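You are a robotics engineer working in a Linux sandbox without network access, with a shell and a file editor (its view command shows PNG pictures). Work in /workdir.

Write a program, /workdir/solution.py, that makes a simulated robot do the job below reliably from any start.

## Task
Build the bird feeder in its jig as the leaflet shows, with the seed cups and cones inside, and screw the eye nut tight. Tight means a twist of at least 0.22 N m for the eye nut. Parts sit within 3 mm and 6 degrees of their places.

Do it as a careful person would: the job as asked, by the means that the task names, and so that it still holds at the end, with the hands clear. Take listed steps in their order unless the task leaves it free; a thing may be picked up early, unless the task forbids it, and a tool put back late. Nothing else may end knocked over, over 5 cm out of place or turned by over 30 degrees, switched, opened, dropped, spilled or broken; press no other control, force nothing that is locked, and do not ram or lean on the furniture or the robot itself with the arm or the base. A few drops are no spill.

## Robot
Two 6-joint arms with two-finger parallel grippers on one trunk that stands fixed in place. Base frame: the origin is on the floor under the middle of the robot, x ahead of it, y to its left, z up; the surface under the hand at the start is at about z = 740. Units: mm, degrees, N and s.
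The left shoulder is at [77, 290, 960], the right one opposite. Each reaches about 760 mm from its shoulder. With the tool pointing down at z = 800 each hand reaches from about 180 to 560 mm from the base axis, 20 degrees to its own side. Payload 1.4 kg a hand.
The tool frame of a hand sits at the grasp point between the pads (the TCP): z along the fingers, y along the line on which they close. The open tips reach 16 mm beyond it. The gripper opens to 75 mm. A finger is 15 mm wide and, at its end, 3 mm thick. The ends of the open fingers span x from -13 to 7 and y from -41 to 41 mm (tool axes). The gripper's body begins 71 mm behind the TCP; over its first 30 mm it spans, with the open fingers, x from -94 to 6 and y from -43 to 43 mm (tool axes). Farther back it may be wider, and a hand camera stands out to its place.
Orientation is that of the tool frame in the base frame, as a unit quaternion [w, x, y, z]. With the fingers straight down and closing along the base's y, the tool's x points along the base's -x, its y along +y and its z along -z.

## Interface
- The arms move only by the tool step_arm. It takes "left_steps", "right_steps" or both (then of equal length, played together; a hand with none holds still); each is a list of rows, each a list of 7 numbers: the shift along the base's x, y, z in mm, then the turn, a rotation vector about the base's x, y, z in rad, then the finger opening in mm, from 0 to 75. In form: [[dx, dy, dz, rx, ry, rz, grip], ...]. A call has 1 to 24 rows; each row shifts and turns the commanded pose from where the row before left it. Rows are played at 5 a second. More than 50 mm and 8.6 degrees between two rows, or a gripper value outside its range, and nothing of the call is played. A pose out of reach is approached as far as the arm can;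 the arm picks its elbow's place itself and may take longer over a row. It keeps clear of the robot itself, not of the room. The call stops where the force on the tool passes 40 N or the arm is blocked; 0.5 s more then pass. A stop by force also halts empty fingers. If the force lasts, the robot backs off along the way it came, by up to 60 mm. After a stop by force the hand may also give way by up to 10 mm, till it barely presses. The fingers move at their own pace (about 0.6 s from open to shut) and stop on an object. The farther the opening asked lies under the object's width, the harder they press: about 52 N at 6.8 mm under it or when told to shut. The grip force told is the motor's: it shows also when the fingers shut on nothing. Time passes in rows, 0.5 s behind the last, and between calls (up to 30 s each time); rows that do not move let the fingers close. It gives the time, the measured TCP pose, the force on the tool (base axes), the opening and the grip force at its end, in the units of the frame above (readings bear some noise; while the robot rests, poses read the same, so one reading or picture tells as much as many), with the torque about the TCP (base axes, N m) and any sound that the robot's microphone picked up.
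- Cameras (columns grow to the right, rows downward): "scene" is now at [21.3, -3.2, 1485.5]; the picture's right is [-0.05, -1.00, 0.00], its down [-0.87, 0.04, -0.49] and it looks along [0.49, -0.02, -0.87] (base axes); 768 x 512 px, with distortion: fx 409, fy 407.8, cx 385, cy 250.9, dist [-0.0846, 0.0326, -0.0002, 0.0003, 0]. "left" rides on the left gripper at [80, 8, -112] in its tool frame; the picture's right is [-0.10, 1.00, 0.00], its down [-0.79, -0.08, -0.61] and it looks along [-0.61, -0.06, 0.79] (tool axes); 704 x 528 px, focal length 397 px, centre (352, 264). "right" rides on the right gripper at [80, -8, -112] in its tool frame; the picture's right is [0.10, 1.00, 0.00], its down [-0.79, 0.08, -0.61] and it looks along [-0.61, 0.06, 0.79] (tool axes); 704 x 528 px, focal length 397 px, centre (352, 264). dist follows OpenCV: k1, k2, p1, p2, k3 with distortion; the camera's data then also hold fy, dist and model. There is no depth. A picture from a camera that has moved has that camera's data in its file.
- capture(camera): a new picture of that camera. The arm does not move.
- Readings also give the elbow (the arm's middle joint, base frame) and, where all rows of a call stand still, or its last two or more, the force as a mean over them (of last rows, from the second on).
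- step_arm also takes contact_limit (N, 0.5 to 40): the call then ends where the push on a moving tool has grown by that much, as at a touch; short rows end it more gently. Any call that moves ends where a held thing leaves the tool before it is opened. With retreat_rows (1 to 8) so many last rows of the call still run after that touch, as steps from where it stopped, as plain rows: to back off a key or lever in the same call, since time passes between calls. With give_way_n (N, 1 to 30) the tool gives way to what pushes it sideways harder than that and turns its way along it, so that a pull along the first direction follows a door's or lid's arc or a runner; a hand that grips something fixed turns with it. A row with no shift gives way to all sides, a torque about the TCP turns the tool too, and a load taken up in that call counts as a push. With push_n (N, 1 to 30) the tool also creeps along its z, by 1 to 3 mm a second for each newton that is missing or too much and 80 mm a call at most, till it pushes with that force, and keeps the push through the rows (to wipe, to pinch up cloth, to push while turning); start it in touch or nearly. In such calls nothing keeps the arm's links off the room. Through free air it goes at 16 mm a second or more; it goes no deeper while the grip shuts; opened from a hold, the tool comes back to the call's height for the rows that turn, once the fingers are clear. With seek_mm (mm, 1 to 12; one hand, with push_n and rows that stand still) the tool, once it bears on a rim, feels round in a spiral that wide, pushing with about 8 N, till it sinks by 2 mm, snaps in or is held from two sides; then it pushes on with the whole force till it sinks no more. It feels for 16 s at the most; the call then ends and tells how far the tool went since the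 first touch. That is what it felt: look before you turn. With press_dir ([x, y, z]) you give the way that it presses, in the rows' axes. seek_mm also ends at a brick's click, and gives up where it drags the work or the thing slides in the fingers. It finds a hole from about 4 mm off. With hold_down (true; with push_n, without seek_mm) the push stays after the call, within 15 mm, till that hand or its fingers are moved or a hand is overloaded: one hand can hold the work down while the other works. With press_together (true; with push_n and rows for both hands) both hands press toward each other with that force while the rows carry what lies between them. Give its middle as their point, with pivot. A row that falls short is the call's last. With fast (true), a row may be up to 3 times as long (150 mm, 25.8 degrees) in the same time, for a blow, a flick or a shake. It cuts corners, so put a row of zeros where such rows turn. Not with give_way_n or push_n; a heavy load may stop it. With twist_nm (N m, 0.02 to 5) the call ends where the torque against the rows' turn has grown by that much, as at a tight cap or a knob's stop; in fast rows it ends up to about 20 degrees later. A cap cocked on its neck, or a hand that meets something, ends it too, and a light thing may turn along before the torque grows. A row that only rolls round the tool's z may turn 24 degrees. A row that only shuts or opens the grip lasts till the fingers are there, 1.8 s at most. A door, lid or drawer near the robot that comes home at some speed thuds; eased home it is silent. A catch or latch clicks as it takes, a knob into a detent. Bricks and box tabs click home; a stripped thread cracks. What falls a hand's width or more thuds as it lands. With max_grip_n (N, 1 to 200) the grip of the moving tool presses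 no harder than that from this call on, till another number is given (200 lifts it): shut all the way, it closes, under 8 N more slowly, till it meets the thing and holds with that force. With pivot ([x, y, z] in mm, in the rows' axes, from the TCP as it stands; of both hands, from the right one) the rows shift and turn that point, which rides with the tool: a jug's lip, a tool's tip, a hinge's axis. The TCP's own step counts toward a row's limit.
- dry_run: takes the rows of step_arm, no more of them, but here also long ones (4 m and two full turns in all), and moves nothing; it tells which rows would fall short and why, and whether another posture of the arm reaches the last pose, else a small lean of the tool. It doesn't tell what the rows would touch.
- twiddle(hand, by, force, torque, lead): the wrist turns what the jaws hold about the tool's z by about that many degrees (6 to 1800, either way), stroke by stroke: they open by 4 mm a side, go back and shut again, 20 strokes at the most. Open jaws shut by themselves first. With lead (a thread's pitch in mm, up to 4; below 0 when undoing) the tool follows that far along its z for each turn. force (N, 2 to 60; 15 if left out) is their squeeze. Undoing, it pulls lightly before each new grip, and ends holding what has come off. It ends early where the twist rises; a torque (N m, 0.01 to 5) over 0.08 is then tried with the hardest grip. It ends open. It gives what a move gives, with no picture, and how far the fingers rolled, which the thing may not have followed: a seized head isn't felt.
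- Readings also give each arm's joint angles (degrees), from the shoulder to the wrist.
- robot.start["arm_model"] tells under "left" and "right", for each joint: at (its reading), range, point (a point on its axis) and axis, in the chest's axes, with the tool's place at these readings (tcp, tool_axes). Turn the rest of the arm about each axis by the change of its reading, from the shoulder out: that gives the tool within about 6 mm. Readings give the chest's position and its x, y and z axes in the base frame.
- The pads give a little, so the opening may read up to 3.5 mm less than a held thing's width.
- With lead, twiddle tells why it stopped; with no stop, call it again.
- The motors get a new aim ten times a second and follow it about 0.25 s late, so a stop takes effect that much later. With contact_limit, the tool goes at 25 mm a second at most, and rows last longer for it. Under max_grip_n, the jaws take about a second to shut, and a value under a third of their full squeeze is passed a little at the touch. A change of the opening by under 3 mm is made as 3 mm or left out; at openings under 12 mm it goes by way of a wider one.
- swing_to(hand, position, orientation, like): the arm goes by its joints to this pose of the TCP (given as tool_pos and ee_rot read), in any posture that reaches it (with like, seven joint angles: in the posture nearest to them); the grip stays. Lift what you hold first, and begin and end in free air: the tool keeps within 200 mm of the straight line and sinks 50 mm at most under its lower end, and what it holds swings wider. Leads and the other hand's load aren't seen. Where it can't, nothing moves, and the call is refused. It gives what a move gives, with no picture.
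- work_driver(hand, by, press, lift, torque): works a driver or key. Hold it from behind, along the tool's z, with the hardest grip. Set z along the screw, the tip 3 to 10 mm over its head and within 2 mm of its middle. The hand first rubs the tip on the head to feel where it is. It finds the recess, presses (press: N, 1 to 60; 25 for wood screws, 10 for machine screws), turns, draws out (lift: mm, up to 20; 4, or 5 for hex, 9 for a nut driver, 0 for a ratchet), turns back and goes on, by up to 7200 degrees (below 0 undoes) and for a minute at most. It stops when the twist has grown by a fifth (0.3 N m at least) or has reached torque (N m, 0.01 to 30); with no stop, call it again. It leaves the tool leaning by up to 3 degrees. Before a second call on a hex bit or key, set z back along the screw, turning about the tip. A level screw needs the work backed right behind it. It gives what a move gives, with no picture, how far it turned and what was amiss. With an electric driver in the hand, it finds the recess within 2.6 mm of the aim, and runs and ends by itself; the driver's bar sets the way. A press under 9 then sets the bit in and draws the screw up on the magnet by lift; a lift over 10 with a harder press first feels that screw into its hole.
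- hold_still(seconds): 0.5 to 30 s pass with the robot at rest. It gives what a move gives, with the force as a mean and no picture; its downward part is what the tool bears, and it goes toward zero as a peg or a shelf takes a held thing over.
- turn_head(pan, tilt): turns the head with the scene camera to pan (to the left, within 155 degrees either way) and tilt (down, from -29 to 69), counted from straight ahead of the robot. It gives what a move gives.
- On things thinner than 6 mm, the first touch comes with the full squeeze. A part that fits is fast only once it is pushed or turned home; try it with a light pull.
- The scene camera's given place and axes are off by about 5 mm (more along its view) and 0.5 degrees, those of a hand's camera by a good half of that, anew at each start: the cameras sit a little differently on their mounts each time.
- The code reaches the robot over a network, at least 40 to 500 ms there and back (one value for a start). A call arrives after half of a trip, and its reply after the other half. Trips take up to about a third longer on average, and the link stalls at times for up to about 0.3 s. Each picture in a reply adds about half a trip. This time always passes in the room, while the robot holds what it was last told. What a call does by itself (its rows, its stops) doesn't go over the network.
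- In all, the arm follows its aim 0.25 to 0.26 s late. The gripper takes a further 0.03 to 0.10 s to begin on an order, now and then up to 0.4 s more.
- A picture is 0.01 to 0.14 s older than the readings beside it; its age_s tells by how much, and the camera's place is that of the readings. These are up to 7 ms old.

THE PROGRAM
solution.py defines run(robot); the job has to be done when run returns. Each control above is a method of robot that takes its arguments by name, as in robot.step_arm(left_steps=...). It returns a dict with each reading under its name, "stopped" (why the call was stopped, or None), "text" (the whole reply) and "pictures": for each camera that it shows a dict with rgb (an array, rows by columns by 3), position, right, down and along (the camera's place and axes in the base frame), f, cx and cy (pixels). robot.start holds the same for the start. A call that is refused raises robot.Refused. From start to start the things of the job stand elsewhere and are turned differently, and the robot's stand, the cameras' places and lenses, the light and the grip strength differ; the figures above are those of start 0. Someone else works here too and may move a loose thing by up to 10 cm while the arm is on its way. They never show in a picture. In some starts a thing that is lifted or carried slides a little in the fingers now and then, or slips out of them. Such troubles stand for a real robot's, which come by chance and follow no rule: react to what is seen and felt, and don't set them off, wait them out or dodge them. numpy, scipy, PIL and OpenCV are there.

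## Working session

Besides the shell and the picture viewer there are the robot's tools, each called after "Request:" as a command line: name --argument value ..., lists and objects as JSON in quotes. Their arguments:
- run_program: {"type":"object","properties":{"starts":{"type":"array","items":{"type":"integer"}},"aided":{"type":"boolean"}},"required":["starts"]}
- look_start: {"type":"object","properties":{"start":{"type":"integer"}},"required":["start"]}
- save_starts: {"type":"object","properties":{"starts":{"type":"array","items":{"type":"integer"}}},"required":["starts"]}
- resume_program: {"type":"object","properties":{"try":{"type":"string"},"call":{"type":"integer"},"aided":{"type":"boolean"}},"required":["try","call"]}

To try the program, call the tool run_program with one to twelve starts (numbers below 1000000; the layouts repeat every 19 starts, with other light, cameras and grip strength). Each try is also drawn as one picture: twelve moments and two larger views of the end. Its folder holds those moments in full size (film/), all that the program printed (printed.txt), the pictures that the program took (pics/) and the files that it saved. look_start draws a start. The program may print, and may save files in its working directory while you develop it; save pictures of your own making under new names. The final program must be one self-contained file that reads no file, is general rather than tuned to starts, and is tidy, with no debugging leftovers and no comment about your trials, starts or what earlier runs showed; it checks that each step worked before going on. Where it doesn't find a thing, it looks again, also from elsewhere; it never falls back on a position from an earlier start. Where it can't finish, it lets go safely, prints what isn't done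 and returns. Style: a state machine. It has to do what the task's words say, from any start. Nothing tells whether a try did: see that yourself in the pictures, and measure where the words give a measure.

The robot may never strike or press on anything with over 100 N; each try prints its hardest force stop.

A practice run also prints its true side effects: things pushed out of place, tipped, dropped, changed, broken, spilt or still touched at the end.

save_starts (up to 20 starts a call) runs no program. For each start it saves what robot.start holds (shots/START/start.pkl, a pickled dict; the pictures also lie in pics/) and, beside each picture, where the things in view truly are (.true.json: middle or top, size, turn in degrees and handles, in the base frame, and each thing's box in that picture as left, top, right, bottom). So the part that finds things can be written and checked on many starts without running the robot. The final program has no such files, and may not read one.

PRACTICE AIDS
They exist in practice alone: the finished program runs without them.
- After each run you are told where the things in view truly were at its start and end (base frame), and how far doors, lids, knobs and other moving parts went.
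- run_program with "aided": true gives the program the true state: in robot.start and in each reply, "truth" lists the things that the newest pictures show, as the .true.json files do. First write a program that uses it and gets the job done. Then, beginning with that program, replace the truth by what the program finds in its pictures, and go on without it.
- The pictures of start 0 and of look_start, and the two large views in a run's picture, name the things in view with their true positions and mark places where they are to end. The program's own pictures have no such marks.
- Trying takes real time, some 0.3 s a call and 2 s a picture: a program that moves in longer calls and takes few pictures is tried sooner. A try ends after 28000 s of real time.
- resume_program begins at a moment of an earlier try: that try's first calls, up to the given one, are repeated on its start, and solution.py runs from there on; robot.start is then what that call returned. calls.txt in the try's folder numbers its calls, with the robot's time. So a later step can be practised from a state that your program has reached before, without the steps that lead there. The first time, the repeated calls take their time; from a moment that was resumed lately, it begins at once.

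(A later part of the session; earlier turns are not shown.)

```bash
cd /workdir; cat src/c_arm.py src/e_drive.py
```

```text
# ---------------------------------------------------------------- the arms' geometry

UPPER_ARM, FOREARM, FOREARM_BEND, WRIST_LINK = 264.0, 252.24, 13.76, 74.0
TCP_FROM_WRIST = np.array([44.0, 0.0, 166.3])
LOWEST = np.array([-140.0, -80.0, 23.0, -85.0, 8.0, -114.0])
HIGHEST = np.array([165.0, 110.0, 165.0, 85.0, 172.0, 114.0])
PARKED = np.array([[-32.0, 2, 99, 69, 90, -30], [-40, -5, 95, 69, 90, -30], [-15, -10, 105, 69, 90, -15]])
SIDE = {"left": -1, "right": 1}
AJAR, EMPTY = 14, 1.5


def arm_base(hand):
    return np.array([60.0, -300.0 * SIDE[hand], 960.1])


def joint_frames(hand, q):
    """The frame behind each joint, and last that of the tool."""
    side = SIDE[hand]
    steps = (frame(arm_base(hand)) @ turn(Z, side * q[0]),
             shift(20) @ turn(Y, q[1]),
             shift(z=UPPER_ARM) @ turn(Y, q[2] - FOREARM_BEND),
             shift(z=FOREARM) @ turn(Y, q[3] + FOREARM_BEND),
             shift(z=WRIST_LINK) @ turn(X, side * (q[4] - 90)),
             turn(Z, side * q[5]),
             frame(TCP_FROM_WRIST))
    return np.array(list(itertools.accumulate(steps, np.matmul)))


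def tool_pose(hand, q):
    return joint_frames(hand, q)[-1]


def jacobian(hand, q):
    """The tool's twist for one degree of each joint."""
    frames = joint_frames(hand, q)
    axes = frames[range(6), :3, (2, 1, 1, 1, 0, 2)] * np.array([SIDE[hand], 1, 1, 1, SIDE[hand], SIDE[hand]])[:, None]
    return np.vstack([np.cross(axes, frames[6, :3, 3] - frames[:6, :3, 3]).T, axes.T]) * np.pi / 180


def joints_for(hand, poses):
    """The joint angles that give these tool poses; beyond its reach the elbow's angle runs out of range."""
    side, axes = SIDE[hand], poses[..., :3, :3]
    wrist = poses[..., :3, 3] - axes @ TCP_FROM_WRIST - arm_base(hand)
    yaw = np.arctan2(wrist[..., 1], wrist[..., 0])
    cos, sin = np.cos(yaw)[..., None], np.sin(yaw)[..., None]
    ahead, across = cos * axes[..., 0, :] + sin * axes[..., 1, :], cos * axes[..., 1, :] - sin * axes[..., 0, :]
    pitch = np.arctan2(ahead[..., 2], axes[..., 2, 2]) % (2 * np.pi)
    out = np.hypot(wrist[..., 0], wrist[..., 1]) - 20 - WRIST_LINK * np.sin(pitch)
    up = wrist[..., 2] - WRIST_LINK * np.cos(pitch)
    fold = (out ** 2 + up ** 2 - UPPER_ARM ** 2 - FOREARM ** 2) / (2 * UPPER_ARM * FOREARM)
    elbow = np.arccos(fold.clip(-1, 1))
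    shoulder = np.arctan2(out, up) - np.arctan2(FOREARM * np.sin(elbow), UPPER_ARM + FOREARM * np.cos(elbow))
    q = np.degrees(np.stack([side * yaw, shoulder, elbow, pitch - shoulder - elbow,
                             -side * np.arcsin(across[..., 2].clip(-1, 1)),
                             side * np.arctan2(across[..., 0], across[..., 1])], -1))
    q[..., 2] -= 100 * np.maximum(fold - 1, 0)
    return q + (0, 0, FOREARM_BEND, -FOREARM_BEND, 90, 0)


def slack(q):
    """Degrees to the nearest joint limit; those of the wrist count for less as two of its axes come into line."""
    spare = np.minimum(q - LOWEST, HIGHEST - q)
    spare[..., 3::2] = np.minimum(spare[..., 3::2], spare[..., 3::2] * abs(np.sin(np.radians(q[..., 4:5]))))
    return spare.min(-1)


def within_limits(hand, q):
    """The posture within the joints' limits that brings the tool nearest to where this one would."""
    low, high, weights = LOWEST - 1.8, HIGHEST + 1.8, np.repeat((1, 90), 3)
    nearest = q.clip(low, high)
    for _ in range(4 * (nearest != q).any()):
        rows = jacobian(hand, nearest) * weights[:, None] * ((low < nearest) & (nearest < high))
        error = twist_between(tool_pose(hand, nearest), tool_pose(hand, q)) * weights
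        nearest = (nearest + np.linalg.solve(rows.T @ rows + 0.1 * np.eye(6), rows.T @ error)).clip(low, high)
    return nearest


def read_pose(reply, hand):
    return frame(reply[hand + "_tool_pos"], Rotation.from_quat(np.roll(reply[hand + "_ee_rot"], -1)).as_matrix())


def picture_pose(picture):
    axes = Rotation.from_matrix(np.array([picture[k] for k in ("right", "down", "along")]).T).as_matrix()
    return frame(picture["position"], axes)


FINGER = ((16.1, -2.7, 5.1, 0.1, 2.6), (14.1, -6.0, 5.6, 0, 3.0), (-2.1, -20.9, 5.7, 0.2, 5.8), (-11.9, -30.0, 5.8, 0.9, 7.6),
          (-26.0, -42.2, 5.8, 1.7, 13.4), (-34.5, -52.9, 5.9, 2.8, 19.5), (-44.2, -66.6, 5.9, 4.6, 28.6))


def finger(sign, opening):
    """The pieces of one finger, from its cross-sections: z, back, front, inner face, outer face."""
    return [Convex([(x, sign * (opening / 2 + y), z) for z, back, front, *faces in pair for x in (back, front) for y in faces])
            for pair in zip(FINGER, FINGER[1:])]


PALM = [box((-97, 9), both(48), (-104, -68)), box((-94, 6), both(45), (-68, -56)), rod(32, (-200, -104), shift(-44), 10)]
HAND_CAMERA = [box((-20, 80), both(14), (-129, -114)),
               Convex(apply(shift(80, 0, -112) @ turn(Y, -38), box(both(14), both(23), (-24, 2)).corners))]


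@lru_cache(None)
def gripper(opening, camera=True):
    ends = [box(xs, sign * (opening / 2 + np.array(ys)), zs) for sign in (-1, 1)
            for xs, ys, zs in (((-9.5, 6), (0, 3), (4, 16)), ((-91, 6), (4.6, 30), (-56, -44)))]
    return Shape(*finger(-1, opening), *finger(1, opening), *ends, *PALM, *HAND_CAMERA * camera, spacing=3)


BALLS = ([(1, (0, 0, z), 45) for z in (90, 150, 210)] + [(2, (0, 0, 0), 60)]
         + [(2, (-58 * (1 - k), 0, 14 + 238 * k), 44) for k in np.linspace(0, 1, 7)]
         + [(3, (0, 0, 50), 42), (3, (-55, 0, WRIST_LINK), 42), (4, (0, 0, 0), 40)])
BALL_LINKS, BALL_PLACES, BALL_RADII = (np.array(column) for column in zip(*BALLS))
ROBOT_STAND, ROUND_STAND = (
    Shape(box((-70, 166 + pad), both(425 + pad), (760, 860 + pad / 2)), rod(45 + pad, (860, 1560), shift(-40)),
          *[rod(50 + pad, (860, 1010), shift(*arm_base(hand)[:2])) for hand in HANDS]) for pad in (0, 14))


def ball_centres(hand, q):
    """The middles of the balls that stand for the arm's links."""
    frames = joint_frames(hand, q)[BALL_LINKS]
    return np.einsum("nij,nj->ni", frames[:, :3, :3], BALL_PLACES) + frames[:, :3, 3]


# ---------------------------------------------------------------- driving the arms

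DEAD_BAND = np.array([0.14, 0.27, 0.32, 0.58, 0.52, 0.52])
STIFFNESS = np.array([6, 7.5, 7, 0.25, 0.2, 0.17])
QUIVER = DEAD_BAND * np.array([[1, 1, -1, 1, 1, 1], [-1, 1, -1, 1, -1, -1], [-1, -1, 1, -1, -1, -1], [1, -1, 1, -1, 1, 1]])


class Trouble(Exception):
    """A move could not be made, or did not end as it should."""


def nominal_mount(hand):
    """The hand's camera in the tool frame."""
    place = np.array([80.0, -8.0 * SIDE[hand], -112.0])
    along = unit(np.array([0, 0, -9.0]) - place)
    right = unit(np.cross(along, Z))
    return frame(place, np.array([right, np.cross(along, right), along]).T)


def sag(q):
    """Degrees by which the links give under their own weight, unseen by the motors."""
    upper, fore, wrist = np.moveaxis(np.radians(np.cumsum(q[..., 1:4], -1) - (0, FOREARM_BEND, 0)), -1, 0)
    roll = np.radians(q[..., 4] - 90)
    outer = (0.95 + 0.5 * np.cos(roll)) * np.sin(wrist)
    inner = outer + 4.3 * np.sin(fore)
    torques = [0 * roll, inner + 6.5 * np.sin(upper), inner, outer, 0.5 * np.cos(wrist) * np.sin(roll), 0 * roll]
    return np.stack(torques, -1) * (0, 0.05, 0.07, 0.25, 0.67, 0)


class Arm:
    """One arm: its readings, and a Kalman filter for how far it truly stands from them.

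    The filter holds the joints' offsets, their drift with posture and their play, and twists of the base and of the tool.
    """

    DRIFT = np.array([0.06, 0.06, 0.08, 0.13, 0.13, 0.13])
    PLAY = np.array([0.08, 0.06, 0.06, 0.07, 0.07, 0.06])
    BACKLASH = np.array([0.11, 0.06, 0.03, 0.03, 0.06, 0.04])
    WORK = shift(450, 0, 780)

    def __init__(self, hand, reply):
        self.hand, self.mount = hand, nominal_mount(hand)
        self.state = np.zeros(30)
        self.state[22] = np.radians(-0.8)
        self.cov = np.diag(np.r_[1, 1, 1.2, 2.2, 2.5, 2.2, self.DRIFT, self.PLAY, 9, 9, 4, np.radians([0.35, 0.6, 0.35]),
                                 1, 1, 1, np.radians([0.3] * 3)] ** 2)
        self.q = self.aim = joints_for(hand, read_pose(reply, hand))
        self.told_mount = inverse(read_pose(reply, hand)) @ picture_pose(reply["pictures"][hand])
        self.grip, self.heading, self.aim_doubt, self.handicap = 75.0, np.zeros(6), 4.0, 0.0
        self.read(reply)

    def read(self, reply):
        self.width = reply[self.hand + "_grip_width"]
        self.force, self.moment = np.array(reply[self.hand + "_wrist_force"]), np.array(reply[self.hand + "_moment"])
        self.stands_at(read_pose(reply, self.hand))

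    def stands_at(self, reading):
        q = joints_for(self.hand, reading)
        travel = np.linalg.norm(q - self.q)
        self.forget(slice(6, 12), np.exp(-travel / 60), self.DRIFT)
        self.heading = (self.heading + (q - self.q) / 0.2).clip(-1, 1)
        self.aim_doubt = min(self.aim_doubt + (travel / 20) ** 2, 4)
        self.q = q

    def forget(self, group, kept, size):
        self.state[group] *= kept
        self.cov[group] *= kept
        self.cov[:, group] *= kept
        self.cov[group, group] += np.diag((1 - kept ** 2) * size ** 2)

    @property
    def offsets(self):
        return self.state[:18].reshape(3, 6).sum(0) - self.BACKLASH * self.heading

    @property
    def base(self):
        return nudged(self.WORK, self.state[18:24]) @ inverse(self.WORK)

    def pose_at(self, q):
        return self.base @ tool_pose(self.hand, q + self.offsets + sag(q)) @ nudged(np.eye(4), self.state[24:])

    def balls_at(self, q):
        return apply(self.base, ball_centres(self.hand, q + self.offsets + sag(q)))

    @property
    def pose(self):
        return self.pose_at(self.q)

    def joints(self, poses):
        """The readings at which the tool truly has these poses."""
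        q = joints_for(self.hand, inverse(self.base) @ poses @ inverse(nudged(np.eye(4), self.state[24:]))) - self.offsets
        return q - sag(q)

    def strain(self, point, force):
        """How far the joints' aims must lie beyond them for this force (N) to act at the point."""
        rows = lever(point - self.pose[:3, 3]) @ jacobian(self.hand, self.q)
        return force @ rows[:3] * 0.18 / np.pi / STIFFNESS

    def camera(self):
        """The camera's pose, its covariance, and how it depends on the filter's state."""
        tool, joints = self.pose, jacobian(self.hand, self.q + self.offsets)
        camera = tool @ self.mount
        rows = lever(camera[:3, 3] - tool[:3, 3]) @ np.hstack(
            [joints, joints, joints, lever(tool[:3, 3] - self.WORK[:3, 3]), np.kron(np.eye(2), tool[:3, :3])])
        return camera, rows @ self.cov @ rows.T + spread(0.12, 0.03), rows

    def learn(self, pose, cov):
        """Takes in where a picture has shown the camera to be."""
        camera, before, rows = self.camera()
        gain = self.cov @ rows.T @ np.linalg.inv(before)
        self.state += gain @ twist_between(camera, pose)
        self.cov -= gain @ (before - cov) @ gain.T


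class Drive:
    """Sends the arms along paths of joint angles, and makes up for what the joints' friction holds back."""

    def __init__(self, robot):
        self.robot = robot
        self.arms = [Arm(hand, robot.start) for hand in HANDS]

    def other(self, arm):
        return self.arms[1 - self.arms.index(arm)]

    def step(self, arm, twists, **options):
        rows = [[*map(float, twist), float(arm.grip)] for twist in twists]
        reply = self.robot.step_arm(**{arm.hand + "_steps": rows}, **options)
        for each in self.arms:
            each.read(reply)
        return reply

    def play(self, arm, aims, **options):
        """Gives the joints these aims, one a row."""
        aims = [within_limits(arm.hand, q) for q in aims]
        commands = [tool_pose(arm.hand, q) for q in (arm.aim, *aims)]
        twists = []
        for twist in map(twist_between, commands, commands[1:]):
            count = int(max(np.linalg.norm(twist[:3]) / 49, np.degrees(np.linalg.norm(twist[3:])) / 8.5)) + 1
            twists += [twist / count] * count
        arm.forget(slice(12, 18), 0.0, arm.PLAY)
        for first in range(0, len(twists), 24):
            reply = self.step(arm, twists[first:first + 24], **options)
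            if reply["stopped"] or "out of reach" in reply["text"]:
                arm.aim, arm.aim_doubt = arm.q, 4.0
                raise Trouble(reply["stopped"] or "a pose was out of reach")
        arm.aim = aims[-1]

    def follow(self, arm, path, **options):
        """Plays a path of postures through free air, leading each joint by its dead band."""
        postures = np.vstack([arm.q, *path, path[-1]])
        leads = [arm.aim - arm.q]
        for change in np.diff(postures, axis=0):
            leads.append(np.where(abs(change) > 0.02, np.sign(change) * DEAD_BAND, leads[-1].clip(-DEAD_BAND, DEAD_BAND)))
        self.play(arm, (postures + leads)[1:], **options)

    def sweep(self, arm, postures, pace=38.0):
        """Goes through the postures, on straight lines of the joints, with a gentle start and end."""
        corners = np.vstack([arm.q, *postures])
        fine = np.vstack([np.linspace(a, b, 40)[1:] for a, b in zip(corners, corners[1:])])
        tools = [tool_pose(arm.hand, q) for q in np.vstack([arm.q, fine])]
        spent = np.cumsum([max(mm / pace, degrees / 6.5, 1e-6) for mm, degrees in map(gap, tools, tools[1:])])
        count = int(spent[-1]) + 4
        speed = np.minimum(np.minimum(np.arange(1, count + 1), np.arange(count, 0, -1)) / 3, 1)
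        times = np.cumsum(speed) / speed.sum() * spent[-1]
        self.follow(arm, np.array([np.interp(times, np.r_[0, spent], np.r_[first, column])
                                   for first, column in zip(arm.q, fine.T)]).T)

    def line(self, arm, *goals, pace=5.0, **options):
        """Moves the tool through the goals on straight lines, by at most pace mm a row."""
        poses = []
        for start, goal in zip((arm.pose, *goals), goals):
            twist, (mm, degrees) = twist_between(start, goal), gap(start, goal)
            count = int(max(mm, 2 * degrees) / pace) + 1
            poses += [nudged(start, twist * (k + 1) / count) for k in range(count)]
        self.follow(arm, arm.joints(np.array(poses)), **options)

    def glide(self, arm, goal, rows=2, strain=0.0, **options):
        """Moves the aims to the goal while they quiver less and less, so that friction holds no joint back."""
        end = arm.joints(goal) + strain
        sizes = np.r_[np.linspace(1.5, 1.2, rows + 2), 1.1, 1.0, 0.9, 0.8, 0.7, 0.5, 0, 0]
        shares = np.minimum(np.arange(1, len(sizes) + 1) / rows, 1)[:, None]
        self.play(arm, arm.aim + shares * (end - arm.aim) + sizes[:, None] * np.resize(QUIVER, (len(sizes), 6)), **options)

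    def rub(self, arm, goals, strain):
        """Moves the quivering aims through the goals, one a row."""
        self.play(arm, arm.joints(np.array(goals)) + strain + 1.3 * np.resize(QUIVER, (len(goals), 6)))

    def settle(self, arm, goal, rows=2):
        """Glides to a goal in free air; where the joints then stand tells something of where their aims truly are."""
        self.glide(arm, goal, rows)
        gain = arm.aim_doubt / (arm.aim_doubt + 1)
        arm.aim, arm.aim_doubt = arm.aim + gain * (arm.q - arm.aim), gain + 0.02

    def relax(self, arm):
        self.play(arm, [arm.q] * 2)

    def set_grip(self, arm, opening, **options):
        arm.grip = float(np.clip(opening, 0, 75))
        self.step(arm, np.zeros((1, 6)), **options)
```

```bash
cd /workdir; cat src/j_build.py
```

```text
# ---------------------------------------------------------------- the job

def survey_pose(target):
    x = 0.5 * target[0] + 110
    tilt = np.degrees(np.arctan2(target[0] - x + 95, 380)) - 20
    return shift(x, target[1], 980) @ turn(Y, 180 - tilt)


class Builder:
    """The state machine; each state does one thing and returns the next state."""

    MOST_TROUBLES, MOST_ROUNDS, MOST_STROKES = 8, 30, 70

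    def __init__(self, robot):
        self.robot = robot
        self.drive = Drive(robot)
        self.world = World(robot, self.drive)
        self.hands = Hands(self.drive, self.world)
        self.seat = self.part = self.leg = self.fitting = self.screwing = self.blocked = None
        self.scans, self.troubles, self.rounds, self.tight = [], 0, 0, False

    def run(self, state):
        while state:
            try:
                state = state()
            except (Trouble, self.robot.Refused) as trouble:
                print(f"Trouble: {trouble}.")
                self.troubles += 1
                if self.leg:
                    self.leg.first.arm.handicap += 0.7
                state = self.recover if self.troubles <= self.MOST_TROUBLES else self.finish

    def open_seats(self):
        taken = [part.seat for part in self.world.parts]
        return [seat for step in LEAFLET_STEPS for seat in step if seat not in taken]

    # ---- finding things

    def wake(self):
        for arm in self.drive.arms:
            self.hands.park(arm)
        for pan, tilt in ((0, 60), (0, 52), (15, 60), (-15, 60), (0, 68)):
            if self.world.find_kit(self.world.capture("scene")):
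                for arm in self.drive.arms:
                    self.world.calibrate_mount(arm)
                return self.survey
            self.robot.turn_head(pan=pan, tilt=tilt)
        print("The jig was not found.")
        return self.finish

    def table_places(self, step):
        places = apply(self.world.kit, np.array(list(itertools.product(range(-215, 160, step), range(-560, 560, step), [0]))))
        floor = self.world.floor()
        return np.c_[places[:, :2], floor.heights[floor.cells(places)] + 10]

    def scan_from(self, arm):
        self.world.look([arm])
        self.scans.append(self.world.scan(self.world.views[arm], arm.hand))

    def survey(self):
        """Looks over the whole table."""
        world, hands = self.world, self.hands
        for arm in self.drive.arms:
            hands.park(arm)
        view = world.capture("scene")
        view.cov = spread(8, 1.5)
        world.locate(view, world.bodies())
        self.scans = [world.scan(view, "scene")]
        for arm, x in itertools.product(self.drive.arms, (-110, 100)):
            if hands.try_go(arm, survey_pose(apply(world.kit, np.array([x, -SIDE[arm.hand] * 280, 0])))):
                self.scan_from(arm)
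        world.confirm(self.scans)
        return self.search

    def search(self):
        """Looks for the missing parts in the pictures; then also from nearby, where one may be or least has been seen."""
        world, places, visited = self.world, self.table_places(20), np.zeros((0, 3))
        for _ in range(10):
            guess = world.take_stock(self.scans, self.table_places(5))
            if not world.missing:
                break
            neighbours = np.linalg.norm(places[:, None, :2] - places[:, :2], axis=2) < 70
            unseen = neighbours @ np.exp(-2 * sum(scan.sharpness(places) for scan in self.scans))
            targets = ([apply(guess.pose, guess.shape.centre)] if guess else []) + list(places[np.argsort(-unseen)])
            target = next(each for each in targets if np.linalg.norm(visited - each, axis=1).min(initial=np.inf) > 60)
            visited = np.vstack([visited, target])
            for arm in self.drive.arms[::1 if target[1] > 0 else -1]:
                if self.hands.watch(arm, target + SPHERE[:40] * (30, 30, 4), Z, distances=(230, 300, 380)):
                    self.scan_from(arm)
                    break
        self.scans = []
        return self.choose

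    # ---- planning

    def grasps(self, kind):
        """The grasps of a kind; after troubles their costs are blurred, so that another one gets its turn."""
        poses, widths, costs = kind.grasps
        return [poses, widths, costs + 1.5 * self.troubles * RNG.random(len(costs))]

    def source(self, part, room):
        corners = apply(part.pose, part.shape.corners)
        pose = moved(part.pose, np.clip(room.ground(corners) - corners[:, 2].min(), 0, 2) * Z)
        return Spot(room, part.kind, self.grasps(part.kind), [pose], part.way, max(part.travel, 6))

    def target(self, room, grasps):
        seat, kit = self.seat, self.world.kit
        nose = shift(*seat.nose)
        poses = [kit @ seat.pose @ nose @ turn(X, -roll) @ turn(Z, spin) @ inverse(nose) for roll in seat.rolls for spin in seat.spins]
        costs = np.repeat(0.25 * np.abs(seat.rolls), len(seat.spins))
        return Spot(room, seat.kind, grasps, poses, kit[:3, :3] @ seat.way, seat.travel, (4, 2), seat.stops, costs)

    def free_places(self, part, rests=None):
        """Where the part can be laid without being in the way of the perches or of the part that it has blocked."""
        kit = self.world.kit
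        kept = [Body(PERCH.shape, kit @ moved(seat.pose, -40 * seat.way)) for seat in self.open_seats() if seat.kind is PERCH]
        places = self.world.floor([part], kept).free_places(part.kind, rests or part.kind.rests, kit)
        return [(cost + self.rounds * RNG.random(), pose) for cost, pose in places
                if not self.blocked or self.nearness(self.blocked, Body(part.shape, pose)) > 20]

    def nearness(self, leg, body):
        return min(hold.nearness(self.seat.kind.shape, body) for hold in (leg.first, leg.last))

    def candidates(self):
        """The loose parts that suit the seat, the nearest to the jig first.

        That one is the only choice if it lies on the jig, or is a slat, which the growing roof would shut in.
        """
        offsets = {part: abs((inverse(self.world.kit) @ part.pose)[:2, 3]).max()
                   for part in self.world.loose() if part.kind is self.seat.kind}
        parts = sorted(offsets, key=offsets.get)
        return parts[:1] if parts and (offsets[parts[0]] < 110 or parts[0].kind is SLAT and self.troubles < 3) else parts

    def detour(self, part, source, room, target):
        """A first leg for a part that no hand can bring straight to its seat: to the other hand, or to the mat."""
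        arms = self.drive.arms
        finders = (lambda: best_relay(arms, source, room, self.free_places(part), target),
                   lambda: best_handover(arms, source, room, target))
        return next(filter(None, (finder() for finder in finders[::-1 if part.kind.long else 1])), None)

    def choose(self):
        """Picks the next seat of the leaflet, and the part and hold that suit it best."""
        world, arms, seats = self.world, self.drive.arms, self.open_seats()
        if not seats:
            return self.reach_nut
        if seats[0] is not self.seat:
            self.seat, self.troubles, self.rounds = seats[0], 0, 0
            arms[0].handicap = arms[1].handicap = 0.0
        self.count_round()
        self.blocked, self.leg, world.margin = None, None, 3.0 / (1 + self.troubles)
        parts = self.candidates()
        if not parts:
            raise Trouble(f"no {self.seat.kind.name} is in sight")
        target = self.target(world.room(None, parts if len(parts) == 1 else ()), self.grasps(self.seat.kind))
        for part in parts:
            leg = best_transfer(arms, self.source(part, world.room(None, [part])), target, self.leg.cost - 5 if self.leg else 22)
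            if leg:
                self.part, self.leg = part, leg
        return self.take if self.leg and self.leg.cost < 9 else self.make_way

    def make_way(self):
        """Plans as if no other part lay about; if one is then in the way, it is put aside first."""
        world, arms, direct = self.world, self.drive.arms, self.leg
        rooms = [world.room(None, [part, *world.strays()]) for part in self.candidates()]
        options = [(part, self.source(part, room), room) for part, room in zip(self.candidates(), rooms)]
        target = self.target(rooms[0], self.grasps(self.seat.kind))
        finders = (lambda part, source, room: best_transfer(arms, source, target, direct.cost - 4 if direct else 22),
                   lambda part, source, room: self.detour(part, source, room, target),
                   lambda part, source, room: best_relay(arms, source, room, self.free_places(part)))
        plans = ((finder(*option), option[0]) for finder in finders[:1 if direct else 3] for option in options)
        leg, part = next((plan for plan in plans if plan[0]), (direct, self.part))
        if not leg:
            raise Trouble(f"no way was found to take the {self.seat.kind.name}")
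        blockers = [other for other in world.strays() if other is not part and self.nearness(leg, other) < world.margin + 1]
        if leg is direct or not blockers:
            self.leg, self.part = leg, part
            return self.take
        self.blocked = leg
        for blocker in blockers:
            room = world.room(None, [blocker])
            aside = best_relay(arms, self.source(blocker, room), room, self.free_places(blocker))
            if aside:
                self.leg, self.part = aside, blocker
                return self.take
        self.blocked = None
        if not direct:
            raise Trouble(f"the {blockers[0].kind.name} is in the way and can't be moved")
        return self.take

    def count_round(self):
        self.rounds += 1
        if self.rounds > self.MOST_ROUNDS:
            self.troubles = self.MOST_TROUBLES
            raise Trouble(f"the {self.seat.kind.name} gets no nearer to its seat")

    def carry(self):
        """Decides where the part in hand goes next, as it is truly held."""
        self.count_round()
        part, arms = self.part, self.drive.arms
        room = self.world.room(None, [part])
        held, self.leg = InHand(part, arms), None
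        if not self.blocked and self.troubles % 3 != 2:
            self.leg = best_transfer(arms, held, self.target(room, held.grasps), 40)
            if self.leg:
                return self.fit
            self.leg = self.detour(part, held, room, self.target(room, self.grasps(part.kind)))
        self.leg = self.leg or self.way_down(part)
        return self.hand_over if self.leg.taker else self.set_down

    def way_down(self, part):
        """A leg that ends with a held part on the mat; if it can't be laid in a way that it rests in, then as it hangs."""
        arms, room = self.drive.arms, self.world.room(None, [part])
        for rests in (part.kind.rests, [frame(axes=part.pose[:3, :3])]):
            leg = best_relay(arms, InHand(part, arms), room, self.free_places(part, rests))
            if leg:
                return leg
        raise Trouble(f"the {part.kind.name} can't be put anywhere as it is held")

    # ---- doing

    def take(self):
        hold = self.leg.first
        if not self.hands.grasp(self.part, hold):
            self.drive.set_grip(hold.arm, AJAR)
            return self.choose
        self.hands.lift(self.part, hold)
        return self.carry

    def hand_over(self):
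        self.hands.hand_over(self.part, self.leg.second, self.leg.taker)
        return self.carry

    def set_down(self):
        self.hands.set_down(self.part, self.leg.second)
        self.troubles += self.troubles % 3 == 2
        return self.choose

    def fit(self):
        part, hold = self.part, self.leg.second
        eyes = self.hands.bring(part, hold, self.world.kit[:3, :3] @ self.seat.way)
        self.hands.see(eyes, part)
        if max(gap(hold.grasp, inverse(part.in_hand))) > 4:
            return self.carry
        self.fitting = Fitting(self.hands, part, self.seat, hold, eyes)
        self.fitting.run()
        part.travel, part.way = self.seat.travel, self.fitting.way
        self.hands.let_go(part, hold)
        return self.check

    def check(self):
        if not self.fitting.seated():
            raise Trouble(f"the {self.part.kind.name} is not quite in its seat")
        self.drive.set_grip(self.fitting.arm, AJAR)
        print(f"Put in: {self.part.kind.name}.")
        return self.choose

    def reach_nut(self):
        nut = next(part for part in self.world.parts if part.kind is NUT)
        self.screwing = Screwing(self.hands, nut)
        self.screwing.approach()
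        return self.run_down

    def run_down(self):
        if self.screwing.strokes > self.MOST_STROKES:
            raise Trouble("the eye nut does not come down the rod")
        return self.run_down if self.screwing.run_down() else self.tighten

    def tighten(self):
        if not self.screwing.tighten():
            return self.run_down
        if self.screwing.height() > NUT_HOME + 3:
            raise Trouble("the eye nut binds before it is down")
        self.tight = True
        print("The eye nut is tight.")
        return self.finish

    # ---- ending

    def back_out(self, arm):
        """Gets a hand into free air; it keeps the part that it holds."""
        part = self.hands.held(arm)
        if part and arm.width < EMPTY:
            self.world.lose(part)
        elif not part and arm.grip == 0:
            self.drive.set_grip(arm, arm.width + 14)
        self.hands.leave(arm)
        if not self.hands.held(arm):
            self.drive.set_grip(arm, AJAR)

    def recover(self):
        """Goes on from what the hands still hold, or else from a new look at the table."""
        for arm in self.drive.arms:
            self.back_out(arm)
        return self.carry if self.part and self.part.holder else self.survey if self.world.kit is not None else self.wake

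    def lay_aside(self, arm):
        part = self.hands.held(arm)
        if part:
            self.hands.set_down(part, self.way_down(part).second)

    def finish(self):
        """Leaves the hands empty and clear of the feeder, and tells what is not done."""
        self.blocked = None
        for action, arm in itertools.product((self.back_out, self.lay_aside, self.hands.park), self.drive.arms):
            try:
                action(arm)
            except (Trouble, self.robot.Refused) as trouble:
                print(f"Trouble: {trouble}.")
        left = [f"put in the {seat.kind.name}" for seat in self.open_seats()] + ["tighten the eye nut"] * (not self.tight)
        print("Not done: " + "; ".join(left) + "." if left else "The bird feeder is built.")
        return None
```

```bash
cd /workdir; cat src/i_hands.py
```

```text
# ---------------------------------------------------------------- the hands' moves

def axes_along(way):
    first = unit(np.cross(Y, way))
    return np.array([first, np.cross(way, first), way]).T


class Hands:
    """Moves that keep clear of what the world holds."""

    def __init__(self, drive, world):
        self.drive, self.world = drive, world
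        self.exits = {arm: [] for arm in drive.arms}

    def held(self, arm):
        return next((part for part in self.world.parts if part.holder is arm), None)

    def load(self, arm):
        part = self.held(arm)
        return part and (part.shape, part.in_hand)

    def try_go(self, arm, pose):
        room, load = self.world.room(arm), self.load(arm)
        postures = room.clearance(arm, pose, arm.width, load) >= 2 and route(room, arm, arm.joints(pose), arm.width, load)
        if postures:
            self.drive.sweep(arm, postures)
        return bool(postures)

    def park(self, arm):
        return any(abs(arm.q - q).max() < 4 or self.try_go(arm, arm.pose_at(q)) for q in PARKED)

    def go(self, arm, pose, *coming):
        """Brings the tool to the pose; the other arm makes room for that and for the poses that are to come."""
        other = self.drive.other(arm)
        crowded = Room([], (), arm_skin(other, other.pose, other.width))
        if min(crowded.clearance(arm, goal, 75, self.load(arm)) for goal in (pose, *coming)) < FREE or not self.try_go(arm, pose):
            self.park(other)
            if not self.try_go(arm, pose):
                raise Trouble("no way was found for the arm")

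    def watch(self, arm, points, side, ignore=(), coming=(), **span):
        """Puts the hand where its camera sees most of the points, best along the side; returns whether it is there."""
        target = points.mean(0)
        poses = np.vstack([viewpoints(arm, target, **span), arm.pose[None]])
        cameras, q = poses @ arm.mount, arm.joints(poses)
        sight = target - cameras[:, :3, 3]
        bound = (1.5 * (1 - abs(unit(sight) @ side)) ** 2 + np.linalg.norm(sight, axis=1) / 200 + np.exp(-slack(q) / 8)
                 + np.linalg.norm(q - arm.q, axis=1) / 300 + RNG.random(len(q)) * 0.1)
        bound[-1] -= 0.4
        room = self.world.room(arm, coming=coming)
        hiders = [body for body in self.world.bodies()[:-2] if body not in ignore]
        other = self.drive.other(arm)
        hiders.append(Body(gripper(round(other.width)), coming[-1] if coming else other.pose))
        costs = np.full(len(poses), np.inf)
        for k in np.argsort(bound):
            if bound[k] > costs.min() or np.isfinite(costs).sum() > 60:
                break
            if room.clearance(arm, poses[k], arm.width) >= FREE:
                seen = in_picture(cameras[k], points, hiders + [Body(gripper(round(arm.width), False), poses[k])])
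                costs[k] = bound[k] - 2 * np.log(seen.mean() + 1e-3)
        return any(k == len(poses) - 1 or self.try_go(arm, poses[k]) for k in np.argsort(costs)[:3] if costs[k] < 9)

    def see(self, arms, part):
        if part.holder and part.holder.width < EMPTY:
            raise Trouble(f"the {part.kind.name} has slipped out")
        if not self.world.look(arms, part):
            raise Trouble(f"the {part.kind.name} is not seen where it should be")

    def leave(self, arm):
        """Goes back out of a tight place the way that was noted for it."""
        while self.exits[arm]:
            self.drive.line(arm, *self.exits[arm], pace=7)
            self.exits[arm] = []

    def see_where(self, eyes, part):
        """Looks at a part that is to be grasped."""
        if not part.holder:
            self.world.expect_resting(part)
        self.see(eyes, part)

    def reach(self, part, hold):
        """Brings the open fingers round the part; returns the grasp on it, or None if it lies too far off for this hold."""
        drive, arm, giver = self.drive, hold.arm, part.holder
        grasp = hold.grasp if giver else inverse(part.pose) @ hold.pose
        back, eyes, share = twist_between(hold.pose, hold.empty_out), [arm, giver] if giver else [arm], 1.0
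        if not giver:
            self.go(arm, hold.empty_out, hold.pose)
        elif not self.try_go(arm, hold.empty_out):
            raise Trouble("no way was found for the second hand")
        drive.set_grip(arm, hold.opening)
        self.exits[arm] = [hold.empty_out]
        while share > 0.3 and not self.world.shows(arm, part):
            share *= 0.7
            self.world.look([arm])
            drive.line(arm, nudged(hold.pose, back * share), contact_limit=15)
        self.see_where(eyes, part)
        goal = part.pose @ grasp
        mm, degrees = gap(goal, hold.pose)
        if mm > 3 or degrees > 3:
            room = self.world.room(None, [part])
            if mm > 15 or degrees > 15 or min(room.clearance(arm, nudged(goal, back * k / 4), hold.opening) for k in range(5)) < 0:
                self.leave(arm)
                return None
        self.exits[arm] = [nudged(goal, back)]
        drive.line(arm, nudged(goal, back * share), nudged(goal, back * 6 / np.linalg.norm(back[:3])), contact_limit=15)
        self.see_where(eyes, part)
        for rows in (4, 2, 2, 2):
            drive.settle(arm, part.pose @ grasp, rows)
            if np.linalg.norm((inverse(arm.pose) @ part.pose @ grasp)[:3, 3] / (2.2, 2.5, 1.3)) < 1:
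                break
        return grasp

    def grasp(self, part, hold):
        """Takes hold of a part; returns False if it lies too far off for this hold."""
        arm, grasp = hold.arm, self.reach(part, hold)
        if grasp is None:
            return False
        offset = twist_between(np.eye(4), inverse(arm.pose) @ part.pose @ grasp)
        self.drive.set_grip(arm, 0, max_grip_n=part.kind.squeeze)
        note("shut", offset * [1, 1, 1, 57, 57, 57], arm.width, hold.width, arm.force)
        if not max(hold.width - 5, EMPTY) < arm.width < hold.width + 3:
            self.drive.set_grip(arm, hold.opening)
            raise Trouble(f"the fingers missed the {part.kind.name}")
        part.grip(arm, nudged(np.eye(4), offset * (1, 0, 1, 0, 1, 0)) @ inverse(grasp))
        self.exits[arm] = []
        return True

    def lift(self, part, hold):
        arm = part.holder
        self.exits[arm] = [nudged(arm.pose, twist_between(hold.pose, hold.corner)), hold.outside(arm.pose, True)]
        part.travel, part.way = 0.0, -Z
        self.leave(arm)
        self.see([arm], part)

    def let_go(self, part, hold):
        """Opens the fingers round a part that rests or is held by the other hand, and draws the hand back."""
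        arm = hold.arm
        self.drive.relax(arm)
        self.world.refresh()
        if part.holder is arm:
            part.holder = None
        self.exits[arm] = [hold.outside(arm.pose, False)]
        self.drive.set_grip(arm, hold.opening)
        self.leave(arm)

    def hand_over(self, part, giver, taker):
        self.go(giver.arm, giver.pose)
        if self.grasp(part, taker):
            self.let_go(part, giver)
            self.see([taker.arm, giver.arm], part)
        idle = self.drive.other(part.holder)
        self.drive.set_grip(idle, AJAR)
        self.park(idle)

    def bring(self, part, hold, way):
        """Carries a held part to just before its place; returns the arms whose cameras see it there."""
        arm, other = hold.arm, self.drive.other(hold.arm)
        self.go(arm, hold.loaded_out, hold.pose)
        before = hold.corner @ part.in_hand
        side = unit(np.cross(way, (arm.pose @ arm.mount)[:3, 3] - before[:3, 3]))
        watched = self.watch(other, apply(before, part.shape.skin[::5]), side, [part], (hold.pose, hold.corner))
        return [arm, other] if watched else [arm]

    def set_down(self, part, hold):
        arm = hold.arm
        self.go(arm, hold.loaded_out, hold.pose)
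        self.exits[arm] = [arm.pose]
        for height in (12, 4):
            self.world.look([arm], part)
            self.drive.line(arm, moved(hold.part, height * Z) @ inverse(part.in_hand), contact_limit=15)
        self.drive.glide(arm, moved(hold.part, -2 * Z) @ inverse(part.in_hand), 5)
        self.let_go(part, hold)
        part.pose = moved(hold.part, -hold.stop * Z)
        self.see_where([arm], part)
        self.drive.set_grip(arm, AJAR)


class Fitting:
    """Leads a part into its seat, and measures how far it is from home."""

    def __init__(self, hands, part, seat, hold, eyes):
        self.hands, self.drive, self.world = hands, hands.drive, hands.world
        self.part, self.seat, self.hold, self.eyes, self.arm = part, seat, hold, eyes, hold.arm
        self.way = self.world.kit[:3, :3] @ seat.way
        self.home = moved(hold.part, self.way * hold.stop)
        self.nose = apply(self.world.kit @ seat.pose, np.array(seat.nose, float))
        self.feet = self.nose + np.outer(SIGNS, (self.world.kit @ seat.pose)[:3, 0]) * seat.reach

    def tool(self, short, offset=np.zeros(6)):
        """The tool's pose with the part that far short of home, and off by a twist about its nose."""
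        pose = nudged(self.home, lever(self.home[:3, 3] - self.nose) @ offset)
        return moved(pose, -self.way * short) @ inverse(self.part.in_hand)

    def errors(self):
        """For the two feet, how far they are from home: across the way twice, and along it."""
        self.world.refresh()
        return (apply(self.part.pose @ inverse(self.home), self.feet) - self.feet) @ axes_along(self.way)

    def short(self):
        return -self.errors()[:, 2].min()

    def aside(self, mm):
        """The twist that moves the feet across the way in two directions, and against each other, by so many mm."""
        return np.r_[axes_along(self.way)[:, :2] @ mm[:2], self.way * mm[2] / max(self.seat.reach, 60)]

    def push(self, force):
        """The strain with which the hand pushes the part along its way."""
        return self.arm.strain(self.nose - self.way * self.short(), self.way * force)

    def rub(self, gate, radius):
        """Sets the part on the rim, and rubs it round in a spiral so that it may drop in."""
        rows = np.arange(44)
        angles = RNG.uniform(0, 2 * np.pi, 2) + RNG.choice(SIGNS) * np.outer(rows, (0.62, 0.4))
        sizes = radius * np.interp(rows, (0, 6, 36, 43), (0, 0.3, 1, 0.2))
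        offsets = sizes[:, None] * np.c_[np.cos(angles[:, 0]), np.sin(angles[:, 0]), 0.5 * np.sin(angles[:, 1])]
        shorts = gate + np.interp(rows, (0, 8, 43), (2, -1.5, -2.5))
        self.drive.rub(self.arm, [self.tool(short, self.aside(offset)) for short, offset in zip(shorts, offsets)],
                       np.outer((rows / 8).clip(0, 1), self.push(2)))

    def past(self, gate):
        """Whether the part is seen to be well past the gate."""
        self.hands.see(self.eyes, self.part)
        self.tell("seen ")
        return self.short() < gate - 2.2

    def enter(self, gate):
        """Gets the part past a gate; where it meets the rim instead, it is lifted and tried again."""
        depth = max(gate - 4.5, self.hold.stop - 1)
        for attempt in range(12):
            if attempt:
                self.drive.settle(self.arm, self.tool(gate + 3), 3)
            self.hands.see(self.eyes, self.part)
            self.drive.settle(self.arm, self.tool(gate + 2.5), int(abs(self.short() - gate - 2.5) / 3) + 2)
            self.tell("hover")
            if attempt % 3:
                self.rub(gate, min(2 + 0.4 * attempt, 4.5))
                self.tell("rub  ")
            self.drive.glide(self.arm, self.tool(depth), 3 if attempt % 3 else 8, self.push(1.5))
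            self.tell("down ")
            if self.short() < gate - 1 and self.past(gate):
                return
        raise Trouble(f"the {self.part.kind.name} did not go in")

    def advance(self, goal, beyond=0.0):
        """Leads the part on till it is that far short of home; the less it moves, the more it is pushed and jiggled."""
        force = 0.0
        while force < 15 and self.short() > goal + 1.2:
            short = self.short()
            step = min(short - goal + beyond, 3 if force else 14)
            self.drive.glide(self.arm, self.tool(short - step, self.aside(RNG.normal(0, force / 12, 3))), int(step / 2) + 2, self.push(force))
            self.tell("push %.0f" % force)
            if short - self.short() < 0.5 * min(step, short - goal):
                force += 3 + force / 4
        if force:
            self.drive.glide(self.arm, self.tool(self.short()))

    def regrip(self):
        """Takes a part that is partly in farther back, so that the hand can push it the rest of the way."""
        arm, part = self.arm, self.part
        self.drive.relax(arm)
        self.drive.set_grip(arm, self.hold.opening)
        goal = moved(arm.pose, -self.way * (self.hold.stop + 1))
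        for _ in range(3):
            self.drive.settle(arm, goal, 4)
            if gap(arm.pose, goal)[0] < 1.5:
                break
        self.drive.set_grip(arm, 0)
        part.grip(arm, inverse(arm.pose) @ part.pose)
        self.hands.see(self.eyes, part)

    def run(self):
        arm, seat, stop = self.arm, self.seat, self.hold.stop
        before = self.tool(seat.travel + 5 + 0.03 * seat.reach)
        self.hands.exits[arm] = [before, arm.pose]
        self.drive.line(arm, before, contact_limit=15)
        for gate in seat.gates:
            if gate < seat.travel:
                self.advance(gate + 4)
            if gate > stop and self.short() > gate - 2.2:
                self.enter(gate)
        if stop and abs(self.way[2]) < 0.5:
            self.advance(stop)
            if not self.past(seat.travel - 8):
                raise Trouble(f"the {self.part.kind.name} sticks on its way in")
            self.regrip()
            stop = 0
        self.advance(stop, 0.0 if stop else 1.5)
        if not stop:
            self.drive.glide(arm, self.tool(-0.5), 2, self.push(4))
            self.tell("home ")

    def misfit(self):
        """How far a part that has been let go is from its seat, as a share of what is allowed."""
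        part, place = self.part, self.world.kit @ self.seat.pose
        self.home = min((place @ twin for twin in part.kind.twins), key=lambda pose: gap(pose, part.pose)[1])
        if part.kind.round or part.kind is NUT:
            self.home = unspun(self.home, part.pose)
        self.tell("END  ")
        middles = [apply(pose, part.shape.centre) for pose in (part.pose, self.home)]
        return max(self.short() / 2.4, np.linalg.norm(middles[0] - middles[1]) / 3.2, gap(part.pose, self.home)[1] / 5.5)

    def press(self):
        """Pushes a part that has been let go home with the tips of the shut fingers; returns whether they could get there."""
        arm, drive, room = self.arm, self.drive, self.world.room(self.arm, [self.part])
        skin, tool = apply(self.home, self.part.shape.skin), self.home @ inverse(self.part.in_hand)
        backs = [moved(tool, -self.way * distance) for distance in np.arange(0, 80, 0.5)]
        touch = next((pose for pose in backs if gripper(0).distance(apply(inverse(pose), skin)).min() > 0), backs[-1])
        over, outside = moved(touch, -self.way * (self.short() + 8)), arm.pose
        if (min(room.clearance(arm, pose, 0) for pose in (touch, over)) < 0
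                or not passable(self.world.room(arm), arm, arm.q, arm.joints(over), 0, None, 3)):
            return False
        drive.set_grip(arm, 0)
        self.hands.exits[arm] = [over, outside]
        drive.sweep(arm, [arm.joints(over)], 12)
        self.world.look([arm])
        drive.settle(arm, over)
        drive.glide(arm, moved(touch, self.way), 8, arm.strain(apply(touch, 16 * Z), 6 * self.way))
        note("pressed", twist_between(touch, arm.pose)[:3] @ axes_along(self.way), arm.force)
        self.hands.leave(arm)
        drive.set_grip(arm, self.hold.opening)
        self.part.pose = nudged(self.part.pose, twist_between(self.part.pose, self.home) / 2)
        return True

    def seated(self):
        """Whether the part that has been let go is in its seat, if need be after pressing it; it is then noted there."""
        part = self.part
        for presses in range(3):
            part.cov = spread(1.5, 3 if part.kind is SLAT else 1.5)
            self.hands.see(self.eyes, part)
            misfit = self.misfit()
            if misfit < (0.55, 0.8, 1)[presses] or presses == 2 or misfit > 5 or part.kind not in PRESSABLE or not self.press():
                break
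        if misfit < 1:
            part.seat, part.pose, part.traced = self.seat, self.home, part.kind is not CONE
        return misfit < 1


class Screwing:
    """Turns the eye nut down the rod in strokes: the leaning hand swings round the rod, lets go and swings back.

    TIGHT is the twist to be read at the wrist; it allows for the joints' friction.
    """

    OPENING, LIGHT_GRIP, TIGHT = 50, 15, 0.5

    def __init__(self, hands, nut):
        self.hands, self.drive, self.world, self.nut = hands, hands.drive, hands.world, nut
        self.arm, self.lean, self.first, self.last = self.plan()
        self.azimuth, self.strokes = (self.first + self.last) / 2, 0

    def height(self):
        return (inverse(self.world.kit) @ self.nut.pose)[2, 3]

    def spin(self):
        return np.degrees(np.arctan2(*(inverse(self.world.kit) @ self.nut.pose)[1::-1, 0]))

    def tool(self, lean, azimuth, height):
        return self.world.kit @ shift(z=height + EYE) @ turn(Z, azimuth) @ turn(Y, 180 - lean) @ shift(1, 0, -7.5)

    def plan(self):
        """The arm, its lean, and the azimuths between which it swings."""
        room, azimuths, options = self.world.room(None, [self.nut]), np.arange(-140, 141, 10), []
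        for arm, lean in itertools.product(self.drive.arms, range(20, 70, 5)):
            tools = np.array([[self.tool(lean, azimuth, height) for azimuth in azimuths] for height in (ROD_TOP, NUT_HOME)])
            costs = stretch(slack(arm.joints(tools)).min(0) - 4) + (lean / 45) ** 2
            costs += [cramp(room.clearance(arm, tool, self.OPENING) - 5) if cost < 9 else 0 for tool, cost in zip(tools[1], costs)]
            options += [(costs[k:k + count + 1].max() + 15 / count, arm, lean, azimuths[k + count], azimuths[k])
                        for count in (9, 18) for k in range(len(azimuths) - count)]
        cost, *choice = min(options, key=lambda option: option[0])
        if cost > 15:
            raise Trouble("no hand can turn the eye nut")
        return choice

    def see(self):
        """Looks at the nut; returns by how many degrees it is short of where the hand has turned it."""
        expected, self.nut.cov = self.spin(), spread(0.7, (1.5, 1.5, 7))
        self.hands.see([self.arm], self.nut)
        note("nut", (inverse(self.world.kit) @ self.nut.pose)[:3, 3], self.spin(), expected)
        self.nut.pose = self.world.kit @ shift(z=self.height()) @ turn(Z, self.spin())
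        return (self.spin() - expected + 90) % 180 - 90

    def swing(self, end, pace, sink=0.0, **options):
        """Swings the hand to an azimuth, by pace degrees a row."""
        count = int(abs(end - self.azimuth) / pace) + 3
        speed = np.minimum(np.minimum(np.arange(1, count + 1), np.arange(count, 0, -1)) / 3, 1)
        tools = [self.tool(self.lean, self.azimuth + share * (end - self.azimuth), self.height() - sink)
                 for share in np.cumsum(speed) / speed.sum()]
        try:
            self.drive.follow(self.arm, self.arm.joints(np.array(tools)), **options)
        finally:
            self.azimuth = end + np.degrees(twist_between(tools[-1], self.arm.pose)[5])
            self.hands.exits[self.arm] = [self.arm.pose @ shift(z=-35)]

    def approach(self):
        arm, goal = self.arm, self.tool(self.lean, self.azimuth, self.height())
        self.hands.park(self.drive.other(arm))
        out = self.world.room(arm).way_out(arm, goal, (-goal[:3, 2], -goal[:3, 2] * (1, 1, 0.3)), self.OPENING, None, 0)
        self.drive.set_grip(arm, self.OPENING)
        self.hands.go(arm, goal @ shift(z=-35) if out is None else out)
        self.see()
        self.hands.exits[arm] = [arm.pose]
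        self.drive.line(arm, self.tool(self.lean, self.azimuth, self.height()), contact_limit=15)

    def take_hold(self, squeeze):
        """Swings back till the pads meet the eye squarely, flat or across, and shuts them."""
        start = self.first + 8 - (self.first + 8 - self.spin()) % 90
        self.swing(start, 8)
        if self.strokes % 4 == 0 or squeeze > self.LIGHT_GRIP:
            self.drive.settle(self.arm, self.tool(self.lean, start, self.height()))
        self.drive.set_grip(self.arm, 0, max_grip_n=squeeze)
        self.strokes += 1
        note("shut", self.arm.width, self.arm.force, self.arm.moment * 100)
        if self.arm.width < EMPTY:
            raise Trouble("the fingers missed the eye nut")
        return start

    def let_go(self, start):
        """Opens the fingers after a stroke that began at this azimuth; returns how far the nut has stayed behind."""
        note("turned", self.azimuth - start, self.arm.width, self.arm.force, self.arm.moment * 100)
        self.nut.pose = self.nut.pose @ turn(Z, self.azimuth - start) @ shift(z=THREAD_PITCH * (self.azimuth - start) / 360)
        self.drive.relax(self.arm)
        self.drive.set_grip(self.arm, self.OPENING)
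        return self.see()

    def run_down(self):
        """One stroke with a grip too light to harm the thread; returns whether the nut still runs freely."""
        start = self.take_hold(self.LIGHT_GRIP)
        try:
            self.swing(self.last, 6, 0.6, twist_nm=0.2)
            free = self.arm.moment[2] < 0.22
        except Trouble:
            free = False
        return self.let_go(start) < 8 and free

    def tighten(self):
        """One stroke with the hardest grip, in steps too small to strip the thread; returns whether the nut is tight."""
        start = aim = self.take_hold(200)
        while self.arm.moment[2] < self.TIGHT and aim > self.last - 8:
            aim -= 0.7 + (self.TIGHT - self.arm.moment[2]) / STIFFNESS[3:].max()
            self.drive.follow(self.arm, [self.arm.joints(self.tool(self.lean, aim, self.height()))] * 2)
            self.azimuth = aim + np.degrees(twist_between(self.tool(self.lean, aim, self.height()), self.arm.pose)[5])
            note("tighten", aim, self.azimuth, self.arm.width, self.arm.force, self.arm.moment * 100)
        tight = self.arm.moment[2] >= self.TIGHT
        self.let_go(start)
        return tight
```

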